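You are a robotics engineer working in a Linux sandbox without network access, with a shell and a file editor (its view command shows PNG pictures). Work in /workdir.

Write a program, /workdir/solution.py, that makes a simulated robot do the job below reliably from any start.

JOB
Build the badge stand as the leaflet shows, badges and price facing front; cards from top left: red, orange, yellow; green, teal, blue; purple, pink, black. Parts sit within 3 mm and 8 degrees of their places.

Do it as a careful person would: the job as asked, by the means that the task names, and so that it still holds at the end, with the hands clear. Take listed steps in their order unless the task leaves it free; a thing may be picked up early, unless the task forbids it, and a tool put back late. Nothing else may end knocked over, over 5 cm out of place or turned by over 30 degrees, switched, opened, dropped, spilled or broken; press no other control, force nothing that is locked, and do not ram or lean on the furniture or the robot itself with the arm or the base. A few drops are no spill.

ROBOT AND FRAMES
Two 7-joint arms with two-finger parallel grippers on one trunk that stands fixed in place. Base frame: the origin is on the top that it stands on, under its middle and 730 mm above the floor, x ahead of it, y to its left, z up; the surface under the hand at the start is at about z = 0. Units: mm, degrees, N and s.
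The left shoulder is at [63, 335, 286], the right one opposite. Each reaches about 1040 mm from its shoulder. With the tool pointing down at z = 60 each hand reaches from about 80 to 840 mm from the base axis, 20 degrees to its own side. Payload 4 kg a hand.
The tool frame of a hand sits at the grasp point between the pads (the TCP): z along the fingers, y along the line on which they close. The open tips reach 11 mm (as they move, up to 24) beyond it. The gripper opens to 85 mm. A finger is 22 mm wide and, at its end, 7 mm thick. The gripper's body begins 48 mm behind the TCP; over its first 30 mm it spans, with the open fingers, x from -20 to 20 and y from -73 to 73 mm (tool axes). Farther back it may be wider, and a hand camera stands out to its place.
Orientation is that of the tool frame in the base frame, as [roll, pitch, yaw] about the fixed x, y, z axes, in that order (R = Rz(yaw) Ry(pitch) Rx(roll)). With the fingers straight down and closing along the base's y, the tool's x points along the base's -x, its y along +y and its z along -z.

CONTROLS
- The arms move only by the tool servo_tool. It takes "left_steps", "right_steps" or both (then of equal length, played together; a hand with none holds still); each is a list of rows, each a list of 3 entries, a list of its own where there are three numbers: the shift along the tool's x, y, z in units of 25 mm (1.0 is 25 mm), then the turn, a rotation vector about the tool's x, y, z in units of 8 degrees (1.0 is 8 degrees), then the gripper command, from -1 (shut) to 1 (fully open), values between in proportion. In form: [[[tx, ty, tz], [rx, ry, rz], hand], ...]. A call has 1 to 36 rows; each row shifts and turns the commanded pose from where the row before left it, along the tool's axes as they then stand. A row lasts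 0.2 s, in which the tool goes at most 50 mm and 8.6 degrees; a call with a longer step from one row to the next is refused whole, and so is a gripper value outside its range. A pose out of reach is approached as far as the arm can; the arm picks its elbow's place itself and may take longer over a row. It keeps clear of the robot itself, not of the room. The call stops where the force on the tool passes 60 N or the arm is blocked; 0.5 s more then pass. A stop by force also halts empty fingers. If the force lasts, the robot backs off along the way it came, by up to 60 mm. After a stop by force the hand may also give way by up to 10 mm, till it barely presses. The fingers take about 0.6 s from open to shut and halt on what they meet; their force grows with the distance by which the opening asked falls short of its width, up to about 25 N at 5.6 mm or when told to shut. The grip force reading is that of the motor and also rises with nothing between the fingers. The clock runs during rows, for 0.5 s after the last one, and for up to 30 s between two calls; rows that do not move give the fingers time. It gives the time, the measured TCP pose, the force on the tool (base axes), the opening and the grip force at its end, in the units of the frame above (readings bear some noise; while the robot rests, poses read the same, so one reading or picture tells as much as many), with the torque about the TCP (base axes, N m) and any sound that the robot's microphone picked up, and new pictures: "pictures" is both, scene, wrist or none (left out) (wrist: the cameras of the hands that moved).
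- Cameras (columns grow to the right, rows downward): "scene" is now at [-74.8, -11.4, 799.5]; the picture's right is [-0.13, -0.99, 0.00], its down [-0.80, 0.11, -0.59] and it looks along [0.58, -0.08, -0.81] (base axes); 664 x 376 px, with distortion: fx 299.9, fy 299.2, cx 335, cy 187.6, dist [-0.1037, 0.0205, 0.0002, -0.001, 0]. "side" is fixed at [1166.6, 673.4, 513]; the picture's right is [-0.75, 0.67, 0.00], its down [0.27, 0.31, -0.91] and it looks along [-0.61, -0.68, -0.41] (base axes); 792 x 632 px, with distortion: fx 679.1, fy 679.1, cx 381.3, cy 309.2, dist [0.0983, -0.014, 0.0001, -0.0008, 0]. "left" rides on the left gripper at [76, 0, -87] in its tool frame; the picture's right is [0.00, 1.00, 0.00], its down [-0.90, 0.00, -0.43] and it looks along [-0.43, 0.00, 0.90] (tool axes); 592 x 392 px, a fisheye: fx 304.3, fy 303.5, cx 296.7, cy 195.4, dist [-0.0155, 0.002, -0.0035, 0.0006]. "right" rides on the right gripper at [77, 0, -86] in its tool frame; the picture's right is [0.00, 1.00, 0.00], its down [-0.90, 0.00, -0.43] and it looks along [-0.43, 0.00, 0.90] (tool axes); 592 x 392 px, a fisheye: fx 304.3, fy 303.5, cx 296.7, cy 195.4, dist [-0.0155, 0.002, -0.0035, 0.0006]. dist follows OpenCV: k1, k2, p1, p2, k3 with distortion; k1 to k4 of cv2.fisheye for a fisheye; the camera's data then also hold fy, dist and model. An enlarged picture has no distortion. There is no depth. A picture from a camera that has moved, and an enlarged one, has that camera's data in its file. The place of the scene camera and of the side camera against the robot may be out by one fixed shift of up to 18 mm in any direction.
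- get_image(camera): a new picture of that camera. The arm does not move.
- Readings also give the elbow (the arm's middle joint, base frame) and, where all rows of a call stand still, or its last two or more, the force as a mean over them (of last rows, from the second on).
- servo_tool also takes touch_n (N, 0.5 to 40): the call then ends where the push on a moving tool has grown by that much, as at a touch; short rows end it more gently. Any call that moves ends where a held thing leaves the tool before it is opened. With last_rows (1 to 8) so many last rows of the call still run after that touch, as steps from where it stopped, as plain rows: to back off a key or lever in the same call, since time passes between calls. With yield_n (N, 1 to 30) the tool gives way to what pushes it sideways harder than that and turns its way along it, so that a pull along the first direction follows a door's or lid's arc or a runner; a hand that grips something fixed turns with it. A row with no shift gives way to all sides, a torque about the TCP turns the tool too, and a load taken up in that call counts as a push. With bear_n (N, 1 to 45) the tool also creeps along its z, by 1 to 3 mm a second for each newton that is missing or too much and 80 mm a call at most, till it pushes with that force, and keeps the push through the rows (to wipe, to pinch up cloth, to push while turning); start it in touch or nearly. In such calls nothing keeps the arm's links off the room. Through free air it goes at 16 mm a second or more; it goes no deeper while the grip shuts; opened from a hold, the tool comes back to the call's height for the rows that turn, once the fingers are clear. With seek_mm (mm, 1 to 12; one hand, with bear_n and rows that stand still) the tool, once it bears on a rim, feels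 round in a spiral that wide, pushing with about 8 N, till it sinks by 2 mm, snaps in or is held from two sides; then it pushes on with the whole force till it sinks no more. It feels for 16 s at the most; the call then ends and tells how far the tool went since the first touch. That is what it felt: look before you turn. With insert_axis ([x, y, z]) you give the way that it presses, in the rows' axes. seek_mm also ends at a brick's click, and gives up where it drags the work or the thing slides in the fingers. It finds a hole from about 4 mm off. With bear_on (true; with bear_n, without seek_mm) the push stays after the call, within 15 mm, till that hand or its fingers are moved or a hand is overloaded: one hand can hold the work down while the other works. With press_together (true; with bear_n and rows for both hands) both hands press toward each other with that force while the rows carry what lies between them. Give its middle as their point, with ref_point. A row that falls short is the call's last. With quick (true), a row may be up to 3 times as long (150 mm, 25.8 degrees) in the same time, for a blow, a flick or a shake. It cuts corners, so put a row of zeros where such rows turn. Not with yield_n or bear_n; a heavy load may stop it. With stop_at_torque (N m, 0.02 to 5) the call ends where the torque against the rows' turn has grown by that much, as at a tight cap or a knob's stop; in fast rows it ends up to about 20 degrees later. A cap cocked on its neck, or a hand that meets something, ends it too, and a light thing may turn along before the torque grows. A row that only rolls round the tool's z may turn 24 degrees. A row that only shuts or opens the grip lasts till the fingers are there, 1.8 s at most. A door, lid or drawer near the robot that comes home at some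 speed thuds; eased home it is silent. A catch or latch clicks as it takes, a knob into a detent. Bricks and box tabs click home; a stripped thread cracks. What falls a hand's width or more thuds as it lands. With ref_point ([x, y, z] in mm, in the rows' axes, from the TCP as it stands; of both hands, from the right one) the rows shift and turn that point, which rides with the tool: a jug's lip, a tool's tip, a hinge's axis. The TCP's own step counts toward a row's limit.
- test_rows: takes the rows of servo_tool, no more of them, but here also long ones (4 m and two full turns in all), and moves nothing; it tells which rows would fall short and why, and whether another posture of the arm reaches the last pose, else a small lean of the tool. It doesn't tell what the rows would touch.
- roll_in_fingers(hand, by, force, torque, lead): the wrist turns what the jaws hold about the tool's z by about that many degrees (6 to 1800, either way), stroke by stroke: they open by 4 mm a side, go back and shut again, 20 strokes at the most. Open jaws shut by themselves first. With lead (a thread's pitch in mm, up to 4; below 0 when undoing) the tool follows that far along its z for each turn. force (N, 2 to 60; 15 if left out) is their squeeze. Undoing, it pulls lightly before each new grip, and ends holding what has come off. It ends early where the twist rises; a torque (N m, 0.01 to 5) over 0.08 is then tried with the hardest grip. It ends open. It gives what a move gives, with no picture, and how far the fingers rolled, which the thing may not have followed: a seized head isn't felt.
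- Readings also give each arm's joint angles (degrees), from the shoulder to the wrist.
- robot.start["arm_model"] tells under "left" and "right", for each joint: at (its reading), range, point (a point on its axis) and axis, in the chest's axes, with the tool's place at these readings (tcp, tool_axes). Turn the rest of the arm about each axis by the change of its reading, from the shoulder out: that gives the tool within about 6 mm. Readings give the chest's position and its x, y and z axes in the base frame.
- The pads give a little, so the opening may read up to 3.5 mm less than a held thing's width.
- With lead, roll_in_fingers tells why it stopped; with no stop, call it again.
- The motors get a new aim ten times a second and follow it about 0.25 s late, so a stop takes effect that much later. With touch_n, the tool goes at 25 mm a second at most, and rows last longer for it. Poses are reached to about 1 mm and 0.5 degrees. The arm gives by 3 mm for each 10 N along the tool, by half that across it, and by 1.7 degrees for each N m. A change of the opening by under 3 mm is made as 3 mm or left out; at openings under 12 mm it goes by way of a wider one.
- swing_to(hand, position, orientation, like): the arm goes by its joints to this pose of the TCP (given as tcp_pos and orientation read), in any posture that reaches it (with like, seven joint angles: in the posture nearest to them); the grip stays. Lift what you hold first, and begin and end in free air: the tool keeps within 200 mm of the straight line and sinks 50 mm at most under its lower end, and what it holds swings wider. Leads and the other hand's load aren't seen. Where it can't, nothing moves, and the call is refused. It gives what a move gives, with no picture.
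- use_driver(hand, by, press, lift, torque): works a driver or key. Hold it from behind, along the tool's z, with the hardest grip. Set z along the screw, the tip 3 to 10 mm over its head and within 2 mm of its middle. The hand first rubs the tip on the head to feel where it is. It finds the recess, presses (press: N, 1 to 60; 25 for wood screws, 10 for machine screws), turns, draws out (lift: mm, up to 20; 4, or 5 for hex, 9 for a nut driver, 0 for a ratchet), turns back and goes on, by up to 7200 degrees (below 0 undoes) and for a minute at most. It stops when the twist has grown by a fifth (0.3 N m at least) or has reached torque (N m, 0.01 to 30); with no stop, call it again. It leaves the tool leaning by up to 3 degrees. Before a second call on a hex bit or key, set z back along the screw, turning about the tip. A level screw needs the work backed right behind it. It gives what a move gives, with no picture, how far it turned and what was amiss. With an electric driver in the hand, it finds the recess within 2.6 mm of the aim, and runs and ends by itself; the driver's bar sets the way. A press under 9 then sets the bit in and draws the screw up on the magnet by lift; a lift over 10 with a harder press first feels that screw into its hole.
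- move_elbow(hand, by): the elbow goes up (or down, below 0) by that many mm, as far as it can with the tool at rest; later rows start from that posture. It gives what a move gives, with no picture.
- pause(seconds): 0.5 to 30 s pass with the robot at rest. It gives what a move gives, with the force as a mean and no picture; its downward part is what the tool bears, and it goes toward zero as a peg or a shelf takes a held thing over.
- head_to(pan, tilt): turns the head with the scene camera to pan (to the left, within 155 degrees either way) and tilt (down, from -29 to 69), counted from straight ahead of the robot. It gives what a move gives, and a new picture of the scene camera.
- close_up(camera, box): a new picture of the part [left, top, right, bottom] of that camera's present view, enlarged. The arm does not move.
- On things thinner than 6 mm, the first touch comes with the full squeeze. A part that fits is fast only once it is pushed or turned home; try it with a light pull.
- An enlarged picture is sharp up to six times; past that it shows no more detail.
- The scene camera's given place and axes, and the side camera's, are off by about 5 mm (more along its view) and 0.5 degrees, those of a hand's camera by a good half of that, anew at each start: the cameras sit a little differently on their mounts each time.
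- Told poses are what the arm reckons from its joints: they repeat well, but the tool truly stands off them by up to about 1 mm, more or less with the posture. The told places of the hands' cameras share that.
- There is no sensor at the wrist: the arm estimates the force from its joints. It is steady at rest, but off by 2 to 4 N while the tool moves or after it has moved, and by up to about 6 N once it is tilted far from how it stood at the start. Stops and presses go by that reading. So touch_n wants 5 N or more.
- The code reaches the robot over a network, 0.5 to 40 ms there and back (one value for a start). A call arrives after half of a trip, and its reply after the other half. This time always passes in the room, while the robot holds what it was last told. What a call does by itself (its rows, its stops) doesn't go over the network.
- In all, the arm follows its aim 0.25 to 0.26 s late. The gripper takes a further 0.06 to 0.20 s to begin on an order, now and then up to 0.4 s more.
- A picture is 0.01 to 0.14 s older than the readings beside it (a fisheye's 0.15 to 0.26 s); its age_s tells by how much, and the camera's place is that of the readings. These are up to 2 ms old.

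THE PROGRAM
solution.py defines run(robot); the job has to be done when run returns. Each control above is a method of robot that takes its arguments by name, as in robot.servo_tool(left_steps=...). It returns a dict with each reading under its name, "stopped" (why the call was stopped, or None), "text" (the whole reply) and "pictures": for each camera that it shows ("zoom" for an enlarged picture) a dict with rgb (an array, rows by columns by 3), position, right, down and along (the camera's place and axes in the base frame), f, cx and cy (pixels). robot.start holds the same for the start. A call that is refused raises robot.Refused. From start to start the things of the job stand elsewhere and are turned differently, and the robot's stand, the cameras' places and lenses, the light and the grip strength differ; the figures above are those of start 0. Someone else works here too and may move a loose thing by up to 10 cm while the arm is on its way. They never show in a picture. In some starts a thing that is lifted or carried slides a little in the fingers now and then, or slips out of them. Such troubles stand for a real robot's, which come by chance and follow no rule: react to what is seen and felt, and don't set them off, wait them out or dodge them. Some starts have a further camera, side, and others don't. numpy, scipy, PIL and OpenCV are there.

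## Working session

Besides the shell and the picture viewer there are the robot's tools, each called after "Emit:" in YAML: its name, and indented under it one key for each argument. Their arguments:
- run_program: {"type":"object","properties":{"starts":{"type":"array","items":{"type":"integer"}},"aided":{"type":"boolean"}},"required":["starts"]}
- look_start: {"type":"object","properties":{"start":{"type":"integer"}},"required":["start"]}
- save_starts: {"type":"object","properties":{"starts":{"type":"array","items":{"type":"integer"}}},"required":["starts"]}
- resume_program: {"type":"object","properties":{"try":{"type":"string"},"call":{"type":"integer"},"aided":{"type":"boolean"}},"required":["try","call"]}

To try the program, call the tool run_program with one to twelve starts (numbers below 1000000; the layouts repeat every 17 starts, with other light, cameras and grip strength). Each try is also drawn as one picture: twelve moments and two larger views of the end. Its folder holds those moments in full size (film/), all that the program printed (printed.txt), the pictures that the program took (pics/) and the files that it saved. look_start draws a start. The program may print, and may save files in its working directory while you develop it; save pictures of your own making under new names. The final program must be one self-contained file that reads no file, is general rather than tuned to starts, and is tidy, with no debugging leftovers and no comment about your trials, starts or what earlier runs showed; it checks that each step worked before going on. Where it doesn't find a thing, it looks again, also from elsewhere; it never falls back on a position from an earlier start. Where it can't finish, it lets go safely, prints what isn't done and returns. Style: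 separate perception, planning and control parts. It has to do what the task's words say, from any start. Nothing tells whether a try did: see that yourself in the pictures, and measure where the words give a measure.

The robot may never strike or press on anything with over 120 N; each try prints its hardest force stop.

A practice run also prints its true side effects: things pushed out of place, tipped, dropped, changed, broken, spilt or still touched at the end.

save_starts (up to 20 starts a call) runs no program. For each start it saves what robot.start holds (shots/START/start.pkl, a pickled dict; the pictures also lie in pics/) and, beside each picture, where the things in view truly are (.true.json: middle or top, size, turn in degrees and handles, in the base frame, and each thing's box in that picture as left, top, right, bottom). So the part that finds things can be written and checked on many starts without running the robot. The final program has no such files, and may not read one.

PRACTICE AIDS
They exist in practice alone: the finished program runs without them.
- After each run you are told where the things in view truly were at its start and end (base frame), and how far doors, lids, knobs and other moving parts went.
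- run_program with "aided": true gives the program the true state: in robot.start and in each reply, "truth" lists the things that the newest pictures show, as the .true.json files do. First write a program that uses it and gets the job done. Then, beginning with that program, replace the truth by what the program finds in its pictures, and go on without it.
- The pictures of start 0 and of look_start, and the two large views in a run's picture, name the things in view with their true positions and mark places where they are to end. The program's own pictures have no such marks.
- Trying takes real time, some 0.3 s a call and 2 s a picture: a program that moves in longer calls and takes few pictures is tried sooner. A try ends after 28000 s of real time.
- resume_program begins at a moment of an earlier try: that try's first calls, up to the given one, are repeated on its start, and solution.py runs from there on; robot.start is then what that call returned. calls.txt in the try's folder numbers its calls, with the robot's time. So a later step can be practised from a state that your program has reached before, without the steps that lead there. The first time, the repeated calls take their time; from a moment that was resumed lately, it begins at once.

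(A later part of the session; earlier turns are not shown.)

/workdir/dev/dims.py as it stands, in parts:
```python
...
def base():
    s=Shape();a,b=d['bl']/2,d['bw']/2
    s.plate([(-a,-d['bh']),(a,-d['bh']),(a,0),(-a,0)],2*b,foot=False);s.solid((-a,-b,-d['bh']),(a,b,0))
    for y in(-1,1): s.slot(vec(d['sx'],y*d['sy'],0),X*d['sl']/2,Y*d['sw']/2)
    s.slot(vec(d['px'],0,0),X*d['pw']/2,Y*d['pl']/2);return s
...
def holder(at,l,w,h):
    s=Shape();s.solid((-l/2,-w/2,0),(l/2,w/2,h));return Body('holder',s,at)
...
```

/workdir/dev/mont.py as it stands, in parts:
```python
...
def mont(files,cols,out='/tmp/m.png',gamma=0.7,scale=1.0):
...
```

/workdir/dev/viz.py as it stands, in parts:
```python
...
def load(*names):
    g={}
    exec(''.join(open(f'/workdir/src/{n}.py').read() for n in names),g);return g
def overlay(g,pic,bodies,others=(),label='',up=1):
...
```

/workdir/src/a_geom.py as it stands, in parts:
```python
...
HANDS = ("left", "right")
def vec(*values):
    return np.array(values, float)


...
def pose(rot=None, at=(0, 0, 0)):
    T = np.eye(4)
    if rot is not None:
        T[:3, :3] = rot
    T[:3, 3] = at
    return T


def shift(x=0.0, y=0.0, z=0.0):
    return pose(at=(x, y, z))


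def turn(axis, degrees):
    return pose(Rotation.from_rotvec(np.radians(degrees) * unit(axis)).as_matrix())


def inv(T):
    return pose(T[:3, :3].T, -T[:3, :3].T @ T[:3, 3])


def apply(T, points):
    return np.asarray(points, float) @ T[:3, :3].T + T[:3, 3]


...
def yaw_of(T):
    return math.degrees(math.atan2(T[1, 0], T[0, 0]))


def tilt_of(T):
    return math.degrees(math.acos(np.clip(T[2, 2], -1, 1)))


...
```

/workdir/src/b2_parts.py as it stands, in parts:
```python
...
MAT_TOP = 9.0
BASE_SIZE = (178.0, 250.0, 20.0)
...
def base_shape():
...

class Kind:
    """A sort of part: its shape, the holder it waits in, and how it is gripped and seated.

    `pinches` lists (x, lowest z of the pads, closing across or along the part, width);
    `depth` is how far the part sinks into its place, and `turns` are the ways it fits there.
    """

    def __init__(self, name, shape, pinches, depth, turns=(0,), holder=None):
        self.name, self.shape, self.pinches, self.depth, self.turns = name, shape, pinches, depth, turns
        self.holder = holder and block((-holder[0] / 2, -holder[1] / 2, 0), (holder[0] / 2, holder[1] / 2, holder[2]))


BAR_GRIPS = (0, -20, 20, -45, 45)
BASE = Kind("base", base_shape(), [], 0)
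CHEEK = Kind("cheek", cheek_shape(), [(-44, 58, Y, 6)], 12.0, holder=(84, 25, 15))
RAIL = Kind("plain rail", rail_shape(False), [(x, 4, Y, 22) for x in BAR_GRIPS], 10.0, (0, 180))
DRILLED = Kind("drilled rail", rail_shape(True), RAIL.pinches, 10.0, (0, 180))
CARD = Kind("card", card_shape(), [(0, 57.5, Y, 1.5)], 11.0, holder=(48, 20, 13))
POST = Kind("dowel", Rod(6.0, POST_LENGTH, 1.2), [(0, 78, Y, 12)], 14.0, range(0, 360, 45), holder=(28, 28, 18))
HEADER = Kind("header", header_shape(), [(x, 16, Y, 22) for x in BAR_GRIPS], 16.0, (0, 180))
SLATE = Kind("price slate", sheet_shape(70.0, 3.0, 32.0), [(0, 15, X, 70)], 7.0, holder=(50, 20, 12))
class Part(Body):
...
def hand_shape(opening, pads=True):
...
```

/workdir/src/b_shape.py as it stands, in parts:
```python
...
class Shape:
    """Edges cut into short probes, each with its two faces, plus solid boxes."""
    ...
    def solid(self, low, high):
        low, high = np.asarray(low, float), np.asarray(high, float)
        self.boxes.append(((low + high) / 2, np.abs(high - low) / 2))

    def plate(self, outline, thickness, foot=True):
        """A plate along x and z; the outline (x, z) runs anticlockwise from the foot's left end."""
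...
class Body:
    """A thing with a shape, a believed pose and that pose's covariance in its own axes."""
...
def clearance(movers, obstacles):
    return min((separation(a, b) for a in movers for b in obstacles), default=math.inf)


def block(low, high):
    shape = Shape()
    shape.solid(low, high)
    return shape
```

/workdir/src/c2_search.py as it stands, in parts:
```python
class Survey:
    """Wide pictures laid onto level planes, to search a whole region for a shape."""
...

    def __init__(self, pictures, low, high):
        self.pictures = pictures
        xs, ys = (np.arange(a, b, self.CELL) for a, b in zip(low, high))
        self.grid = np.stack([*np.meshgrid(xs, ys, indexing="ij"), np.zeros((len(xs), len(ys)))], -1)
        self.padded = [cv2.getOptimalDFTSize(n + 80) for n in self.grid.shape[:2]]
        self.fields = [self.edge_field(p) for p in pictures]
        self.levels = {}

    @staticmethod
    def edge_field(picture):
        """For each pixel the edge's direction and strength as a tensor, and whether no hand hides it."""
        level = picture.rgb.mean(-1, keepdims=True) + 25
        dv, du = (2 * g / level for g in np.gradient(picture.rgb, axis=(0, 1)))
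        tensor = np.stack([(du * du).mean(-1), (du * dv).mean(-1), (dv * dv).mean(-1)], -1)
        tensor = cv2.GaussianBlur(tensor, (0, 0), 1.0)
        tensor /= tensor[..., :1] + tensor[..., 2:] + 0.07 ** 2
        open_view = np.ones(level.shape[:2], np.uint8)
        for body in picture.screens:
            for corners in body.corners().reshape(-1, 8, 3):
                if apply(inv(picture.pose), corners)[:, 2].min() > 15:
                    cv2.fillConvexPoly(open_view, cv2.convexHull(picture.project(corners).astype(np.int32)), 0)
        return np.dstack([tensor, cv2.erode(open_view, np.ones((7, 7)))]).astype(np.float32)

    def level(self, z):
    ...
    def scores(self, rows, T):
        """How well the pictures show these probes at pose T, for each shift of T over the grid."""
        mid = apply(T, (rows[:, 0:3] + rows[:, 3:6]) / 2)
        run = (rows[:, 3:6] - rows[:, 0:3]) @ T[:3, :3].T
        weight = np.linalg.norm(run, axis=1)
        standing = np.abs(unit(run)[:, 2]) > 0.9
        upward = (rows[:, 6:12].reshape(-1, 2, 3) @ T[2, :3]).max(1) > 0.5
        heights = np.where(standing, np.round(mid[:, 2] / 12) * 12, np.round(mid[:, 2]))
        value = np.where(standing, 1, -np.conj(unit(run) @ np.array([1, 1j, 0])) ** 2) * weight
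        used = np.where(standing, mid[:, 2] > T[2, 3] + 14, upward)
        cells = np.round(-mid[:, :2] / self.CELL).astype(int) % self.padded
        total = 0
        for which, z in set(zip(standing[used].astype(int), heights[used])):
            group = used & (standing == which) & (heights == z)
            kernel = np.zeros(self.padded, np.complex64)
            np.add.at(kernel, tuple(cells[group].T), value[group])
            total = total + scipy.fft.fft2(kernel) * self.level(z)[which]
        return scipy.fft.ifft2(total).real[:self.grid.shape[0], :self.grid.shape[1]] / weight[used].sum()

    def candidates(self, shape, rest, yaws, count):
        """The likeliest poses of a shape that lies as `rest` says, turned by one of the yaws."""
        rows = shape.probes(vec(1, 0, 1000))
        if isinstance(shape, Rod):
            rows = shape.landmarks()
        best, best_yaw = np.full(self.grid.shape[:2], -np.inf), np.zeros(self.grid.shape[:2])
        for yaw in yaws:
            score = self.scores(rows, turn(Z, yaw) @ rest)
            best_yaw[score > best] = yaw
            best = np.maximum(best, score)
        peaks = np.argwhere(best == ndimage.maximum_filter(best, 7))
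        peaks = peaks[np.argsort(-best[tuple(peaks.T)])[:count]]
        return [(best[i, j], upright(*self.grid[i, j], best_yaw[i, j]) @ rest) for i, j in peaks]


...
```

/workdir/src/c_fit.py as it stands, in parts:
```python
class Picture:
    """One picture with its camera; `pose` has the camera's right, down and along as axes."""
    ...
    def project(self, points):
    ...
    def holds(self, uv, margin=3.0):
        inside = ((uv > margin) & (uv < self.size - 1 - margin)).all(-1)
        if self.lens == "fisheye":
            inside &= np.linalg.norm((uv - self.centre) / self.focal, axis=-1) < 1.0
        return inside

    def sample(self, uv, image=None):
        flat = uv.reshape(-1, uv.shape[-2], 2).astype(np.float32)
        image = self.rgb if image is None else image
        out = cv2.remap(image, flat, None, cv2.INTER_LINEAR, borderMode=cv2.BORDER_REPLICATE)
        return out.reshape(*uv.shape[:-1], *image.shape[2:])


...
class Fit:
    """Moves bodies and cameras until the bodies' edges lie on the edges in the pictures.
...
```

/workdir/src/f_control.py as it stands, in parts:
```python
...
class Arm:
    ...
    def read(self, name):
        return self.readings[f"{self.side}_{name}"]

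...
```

```bash
cd /workdir && python3 - <<'EOF'
import re
p='src/b2_parts.py';s=open(p).read()
s=s.replace('''class Kind:
''','''def holder_shape(length, width, height):
    shape = Shape()
    a = length / 2
    shape.plate([(-a, 0), (a, 0), (a, height), (-a, height)], width, foot=False)
    shape.solid((-a, -width / 2, 0), (a, width / 2, height))
    return shape


def leaflet_shape():
    shape = Shape()
    shape.plate([(-210, 0), (210, 0), (210, 297), (-210, 297)], 1.0)
    shape.solid((-210, 0, 0), (210, 3, 297))
    return shape


class Kind:
''',1)
s=s.replace("self.holder = holder and block((-holder[0] / 2, -holder[1] / 2, 0), (holder[0] / 2, holder[1] / 2, holder[2]))","self.holder = holder and holder_shape(*holder)")
s=s.replace('''BASE = Kind("base", base_shape(), [], 0)
''','''BASE = Kind("base", base_shape(), [], 0)
LEAFLET = Kind("leaflet", leaflet_shape(), [], 0)
''')
open(p,'w').write(s)
EOF
cat > dev/t_find2.py <<'EOF'
import pickle,sys,time,json,numpy as np,glob
sys.path.insert(0,'dev');from viz import *
g=load('a_geom','b_shape','b2_parts','c_fit','c2_search');globals().update(g)
np.set_printoptions(suppress=True,precision=2)
def pics(st,tags):
    log=pickle.load(open(f'runs/007_start{st}/log.pkl','rb'))
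    return [Picture(d,M[d['cam']],[Body('hand',hand_shape(w),T) for h,T,w in d['screens']]) for d in log if d['tag'] in tags]
for st in map(int,sys.argv[1:]):
    M={h:Body('mount',None,np.eye(4)) for h in HANDS}
    W=pics(st,['wide']);C=pics(st,['cal'])
    S=Survey(W,(330,-470),(920,470))
    B=Part(BASE,S.candidates(BASE.shape,shift(z=29),range(0,360,2),4)[0][1])
    f=Fit(W,[B],{B:[5,5,.3,.05,.05,1.5],**{m:[4,4,7,.4,.4,.4] for m in M.values()}})
    f=Fit(W+C,[B],{B:[2,2,.2,.05,.05,.5],**{m:[3,3,3,.3,.3,.3] for m in M.values()},**{p.stance:[.4,.4,.4,.04,.04,.04] for p in W+C}},starts=6)
    S=Survey(W,(250,-470),(920,470))
    known=[B]
    rest=turn(X,-30)
    t=time.time();c=S.candidates(LEAFLET.shape,rest,np.arange(60,121,2),3)
    for s,T in c:
        L=Part(LEAFLET,T);f=Fit(W,[L],{L:[4,4,1,4,.2,1]},others=known);print('leaf',round(float(s),2),T[:2,3],L.pose[:3,3],round(yaw_of(L.pose)),round(tilt_of(L.pose),1),round(f.support[L],2),f.shown[L],round(time.time()-t))
    for k,n,yaws,m in[(HEADER,1,np.arange(0,180,1.5),4),(RAIL,3,np.arange(0,180,1.5),10),(CHEEK,2,range(0,360,3),6),(POST,2,[0],6),(CARD,9,range(0,180,6),30),(SLATE,1,range(0,180,6),40)]:
        t=time.time();c=S.candidates(k.shape,shift(z=9),yaws,m);res=[]
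        for s,T in c:
            P=Part(k,T)
            if clearance([P],known)<-3: continue
            hs=[Body('holder',k.holder,T)] if k.holder else []
            f=Fit(W,[P],{P:[2,2,.5,1.5,.3,2] if k.holder else [3,2,4,1,1,1]},others=known+hs,starts=6)
            res.append((f.support[P],P,f.shown[P],hs))
        res.sort(key=lambda r:-r[0]);out=[];got=[]
        for s,P,sh,hs in res:
            if clearance([P],got)<0: continue
            out.append(f'{s:.2f}/{sh}({P.pose[0,3]:.0f},{P.pose[1,3]:.0f},{P.pose[2,3]:.0f},{yaw_of(P.pose):.0f})')
            if len(out)<=n: got+=[P]+hs
            if len(out)==n: out[-1]+=' |'
        known+=got
        print(k.name,round(time.time()-t,1),' '.join(out[:n+3]))
EOF
python3 dev/t_find2.py 7 13 14 15
```

```text
leaf 0.25 [818.   0.] [823.9   -5.29   2.86] 90 31.1 0.29 375 1
leaf 0.25 [818. -26.] [823.81 -28.57   3.22] 90 31.1 0.32 360 1
leaf 0.22 [818.  42.] [826.8   43.91   4.25] 90 31.7 0.41 360 1
header 2.9 0.58/868(575,-320,9,0) | 0.30/646(572,-347,3,0)
plain rail 2.4 0.75/1193(447,49,9,89) 0.69/1088(575,-211,9,0) 0.63/823(612,-263,9,4) | 0.31/1067(472,147,11,89)
cheek 7.2 0.70/364(724,-43,9,-90) 0.67/327(724,127,10,-90) |
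dowel 0.9 0.64/76(724,326,9,-0) 0.56/55(724,256,9,-0) | 0.25/9(882,-368,9,-0) 0.20/17(882,-315,9,0)
card 2.5 0.71/22(874,300,9,168) 0.69/25(859,294,9,168) 0.69/94(660,221,10,89) 0.69/92(609,321,9,92) 0.68/88(560,321,10,89) 0.68/112(460,321,10,90) 0.62/132(559,220,9,91) 0.62/162(459,221,8,90) 0.61/161(509,220,9,91) | 0.58/89(510,321,9,91) 0.55/114(609,221,9,92) 0.52/50(341,-380,9,-1)
price slate 3.3 0.58/133(372,0,9,88) | 0.56/43(267,-417,9,90) 0.53/75(659,322,9,90) 0.51/84(342,2,9,85)
leaf 0.3 [818. -76.] [827.64 -76.87   3.11] 90 32.1 0.25 420 1
leaf 0.29 [818. -52.] [826.82 -53.41   5.06] 90 31.9 0.3 378 1
leaf 0.29 [818. -18.] [826.79 -17.49   5.06] 90 31.9 0.32 321 1
header 3.7 0.63/714(762,-144,10,91) | 0.34/1546(575,-163,6,-0)
plain rail 2.3 0.72/1117(576,-212,8,0) 0.68/824(576,-268,9,-0) 0.66/1351(576,-157,9,0) | 0.27/855(734,12,7,91) 0.23/1067(378,-96,8,92) 0.21/1060(375,-54,1,98)
cheek 7.7 0.69/357(726,-45,9,-90) 0.67/312(726,125,10,-90) |
dowel 0.9 0.59/76(726,325,10,-0) 0.59/53(726,254,9,-0) | 0.34/19(887,-316,9,0)
card 2.4 0.79/22(874,303,9,174) 0.68/91(663,220,9,90) 0.67/177(462,219,9,89) 0.66/89(562,319,9,89) 0.65/117(462,319,10,90) 0.64/136(561,219,9,91) 0.63/91(610,319,9,92) 0.61/159(511,218,9,90) 0.61/91(512,319,9,90) | 0.55/57(772,-66,9,90) 0.54/56(772,-49,9,90) 0.51/113(611,219,9,92)
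price slate 2.2 0.83/34(749,-73,9,91) | 0.81/42(771,-50,9,91) 0.63/55(309,25,9,95) 0.61/22(752,-199,9,90)
leaf 0.25 [806. 188.] [811.58 187.26   2.58] 90 31.1 0.28 388 1
leaf 0.24 [806.  98.] [811.83  94.58   2.46] 90 31.1 0.27 477 1
leaf 0.24 [806. 122.] [811.76 115.65   2.9 ] 90 31.1 0.27 469 1
header 3.2 0.67/582(489,-353,9,0) | 0.35/953(553,-254,7,1) 0.35/939(563,-223,10,1) 0.34/1541(578,-162,4,2)
plain rail 2.7 0.71/1282(569,-155,9,2) 0.68/1121(526,-213,9,0) 0.66/979(549,-254,9,2) | 0.30/770(353,-42,1,91) 0.29/787(358,-64,6,88) 0.25/853(364,-2,3,92)
cheek 8.1 0.72/514(676,-45,9,-90) 0.68/341(676,125,9,-90) | 0.34/284(747,-28,9,-91) 0.33/245(749,38,9,92) 0.33/242(748,48,9,91)
dowel 0.9 0.65/84(675,324,9,-0) 0.62/77(675,255,9,0) |
card 2.7 0.76/112(612,219,10,89) 0.75/155(410,219,8,90) 0.71/158(511,219,9,90) 0.70/98(512,319,9,90) 0.70/28(862,297,9,168) 0.65/126(460,319,9,90) 0.63/129(411,319,9,91) 0.61/52(279,-383,9,1) 0.58/173(462,217,9,90) | 0.58/131(561,218,9,92) 0.57/89(561,319,9,90) 0.53/68(314,-36,9,78)
price slate 2.4 0.80/15(446,-364,9,-0) | 0.77/12(417,-343,9,-0) 0.62/67(296,61,9,91) 0.62/83(330,67,9,90)
leaf 0.22 [ 752. -114.] [ 755.7  -114.63    4.93] 89 30.2 0.22 550 1
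leaf 0.21 [916.   8.] [912.15   7.34  -0.49] 90 28.6 0.33 137 1
leaf 0.21 [ 752. -174.] [ 755.01 -178.91    4.3 ] 89 30.2 0.21 505 1
header 3.0 0.62/676(626,-321,10,0) |
plain rail 1.9 0.78/420(711,-365,1,0) 0.70/1020(626,-211,9,0) 0.69/806(626,-267,9,0) | 0.30/538(626,-292,14,0) 0.25/1169(417,-64,12,76)
cheek 7.3 0.75/205(776,-44,9,-90) 0.72/262(776,126,9,-90) |
dowel 0.7 0.65/76(776,326,9,-0) 0.60/64(776,256,9,-0) |
card 2.2 0.75/22(877,294,9,168) 0.73/93(512,320,9,90) 0.71/93(611,320,10,90) 0.69/164(509,219,9,92) 0.68/100(660,320,9,91) 0.67/33(780,42,9,90) 0.65/79(711,221,10,90) 0.64/140(561,219,10,90) 0.63/118(612,220,10,89) | 0.63/97(662,221,10,89) 0.58/90(561,320,9,90) 0.45/157(402,62,8,77)
price slate 1.9 0.71/50(641,-336,9,-0) | 0.63/47(709,322,9,89) 0.56/6(718,-330,9,1) 0.55/152(418,61,8,77)
```

```bash
cd /workdir && python3 - <<'EOF'
p='src/c2_search.py';s=open(p).read()
s=s.replace('''    def __init__(self, pictures, low, high):
        self.pictures = pictures
''','''    def __init__(self, pictures, low, high, known=()):
        self.pictures = pictures
''')
s=s.replace("self.fields = [self.edge_field(p) for p in pictures]","self.fields = [self.edge_field(p, known) for p in pictures]")
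s=s.replace('''    def edge_field(picture):
        """For each pixel the edge's direction and strength as a tensor, and whether no hand hides it."""''','''    def edge_field(picture, known):
        """For each pixel the edge's direction and strength as a tensor, and whether nothing known is there."""''')
s=s.replace('''        for body in picture.screens:
            for corners in body.corners().reshape(-1, 8, 3):
                if apply(inv(picture.pose), corners)[:, 2].min() > 15:
                    cv2.fillConvexPoly(open_view, cv2.convexHull(picture.project(corners).astype(np.int32)), 0)
        return np.dstack([tensor, cv2.erode(open_view, np.ones((7, 7)))]).astype(np.float32)
''','''        for body in [*picture.screens, *known]:
            for corners in body.corners().reshape(-1, 8, 3):
                points = (corners[:, None] + corners[None]).reshape(-1, 3) / 2
                if apply(inv(picture.pose), points)[:, 2].min() > 15:
                    cv2.fillConvexPoly(open_view, cv2.convexHull(picture.project(points).astype(np.int32)), 0)
        return np.dstack([tensor, cv2.erode(open_view, np.ones((5, 5)))]).astype(np.float32)

    def mat(self, base):
        """The cells on the mat: all within what has the tint of the ground beside the base."""
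        outside = (np.abs(apply(inv(base.pose), self.grid)[..., :2]) - vec(*BASE_SIZE[:2]) / 2).max(-1)
        votes = np.zeros(outside.shape)
        for picture, field in zip(self.pictures, self.fields):
            uv = picture.project(self.grid + MAT_TOP * Z)
            seen = picture.holds(uv) & (picture.sample(uv, field)[..., 3] > 0.5)
            colour = picture.sample(uv) + 3
            tint = np.log(colour[..., 1] / colour[..., 0])
            beside = seen & (outside > 15) & (outside < 45)
            if beside.sum() > 500:
                votes += seen * np.where(np.abs(tint - np.percentile(tint[beside], 65)) < 0.22, 1, -0.7)
        labels, _ = ndimage.label(ndimage.binary_opening(votes > 0, iterations=3) | (outside < 15))
        cells = np.argwhere(labels == labels[np.unravel_index(outside.argmin(), outside.shape)])
        area = np.zeros(outside.shape, np.uint8)
        return cv2.fillConvexPoly(area, cv2.convexHull(cells[:, ::-1].astype(np.int32)), 1) > 0
''')
s=s.replace("@ T[2, :3]).max(1) > 0.5","@ T[2, :3]).max(1) > 0.3")
s=s.replace('''    def candidates(self, shape, rest, yaws, count):''','''    def candidates(self, shape, rest, yaws, count, area=True):''')
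s=s.replace("peaks = np.argwhere(best == ndimage.maximum_filter(best, 7))","peaks = np.argwhere((best == ndimage.maximum_filter(best, 7)) & area)")
open(p,'w').write(s)
EOF
cat > dev/t_leaf.py <<'EOF'
import pickle,sys,time,json,numpy as np,glob
sys.path.insert(0,'dev');from viz import *
g=load('a_geom','b_shape','b2_parts','c_fit','c2_search');globals().update(g)
np.set_printoptions(suppress=True,precision=1)
def pics(st,tags):
    log=pickle.load(open(f'runs/007_start{st}/log.pkl','rb'))
    return [Picture(d,M[d['cam']],[Body('hand',hand_shape(w),T) for h,T,w in d['screens']]) for d in log if d['tag'] in tags]
ims=[]
for st in map(int,sys.argv[1:]):
    M={h:Body('mount',None,np.eye(4)) for h in HANDS}
    W=pics(st,['wide']);C=pics(st,['cal'])
    S=Survey(W,(330,-470),(920,470))
    B=Part(BASE,S.candidates(BASE.shape,shift(z=29),range(0,360,2),4)[0][1])
    f=Fit(W,[B],{B:[5,5,.3,.05,.05,1.5],**{m:[4,4,7,.4,.4,.4] for m in M.values()}})
    S=Survey(W,(200,-470),(920,470),[B]);mat=S.mat(B);pts=S.grid[mat];print('mat',pts.min(0),pts.max(0))
    rest=turn(X,-32)
    t=time.time();c=S.candidates(LEAFLET.shape,rest,np.arange(60,121,2),4,S.grid[...,0]<B.pose[0,3]-90);best=None
    for s,T in c:
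        L=Part(LEAFLET,T);f=Fit(W,[L],{L:[5,3,2,4,.2,1]},others=[B]);print('leaf',round(float(s),2),T[:2,3],L.pose[:3,3],round(yaw_of(L.pose)),round(tilt_of(L.pose),1),round(f.support[L],2),f.shown[L],round(time.time()-t))
        if best is None or f.support[L]>best[0]:best=f.support[L],L
    ims+=[overlay(g,W[i],[best[1]]) for i in(0,4,7)]
mont(ims,3,scale=.8)
EOF
python3 dev/t_leaf.py 7 13 14 15
```

```text
mat [ 438. -352.    0.] [762. 384.   0.]
leaf 0.2 [ 380. -146.] [ 381.5 -145.7    2.9] 87 29.2 0.87 540 21
leaf 0.18 [ 378. -170.] [ 379.8 -170.9    1.9] 87 36.0 0.76 559 21
leaf 0.15 [382. -64.] [384.3 -63.5   2.1] 88 28.0 0.6 635 21
leaf 0.15 [430. -50.] [431.8 -54.6   3.6] 91 30.1 0.48 694 22
mat [ 438. -356.    0.] [764. 382.   0.]
leaf 0.2 [ 366. -122.] [ 368.7 -123.3    3.6] 95 28.9 0.84 500 21
leaf 0.16 [ 370. -166.] [ 370.7 -159.4    2.4] 95 32.3 0.7 439 21
leaf 0.16 [432.  74.] [436.   74.7   8.3] 90 36.4 0.6 624 22
leaf 0.16 [432. -36.] [436.  -38.3   8.4] 90 32.6 0.62 627 22
mat [ 388. -356.    0.] [714. 382.   0.]
leaf 0.18 [344. -90.] [347.3 -90.4   4. ] 91 29.0 0.78 388 22
leaf 0.18 [ 344. -104.] [ 346.  -105.1    1.7] 90 32.6 0.71 384 22
leaf 0.18 [344. -78.] [347.3 -90.3   4. ] 91 29.0 0.78 388 22
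leaf 0.17 [380. -86.] [385.3 -85.3   7.3] 90 33.4 0.66 471 22
mat [ 488. -350.    0.] [814. 382.   0.]
leaf 0.2 [394. -94.] [396.8 -92.8   3.4] 76 29.0 0.81 645 21
leaf 0.18 [484. -50.] [485.6 -53.6   6.8] 90 31.3 0.6 786 21
leaf 0.17 [484. -30.] [485.6 -37.5   6.9] 90 38.5 0.61 772 22
leaf 0.17 [484.  28.] [485.5  27.5   7. ] 90 31.7 0.58 766 22
```

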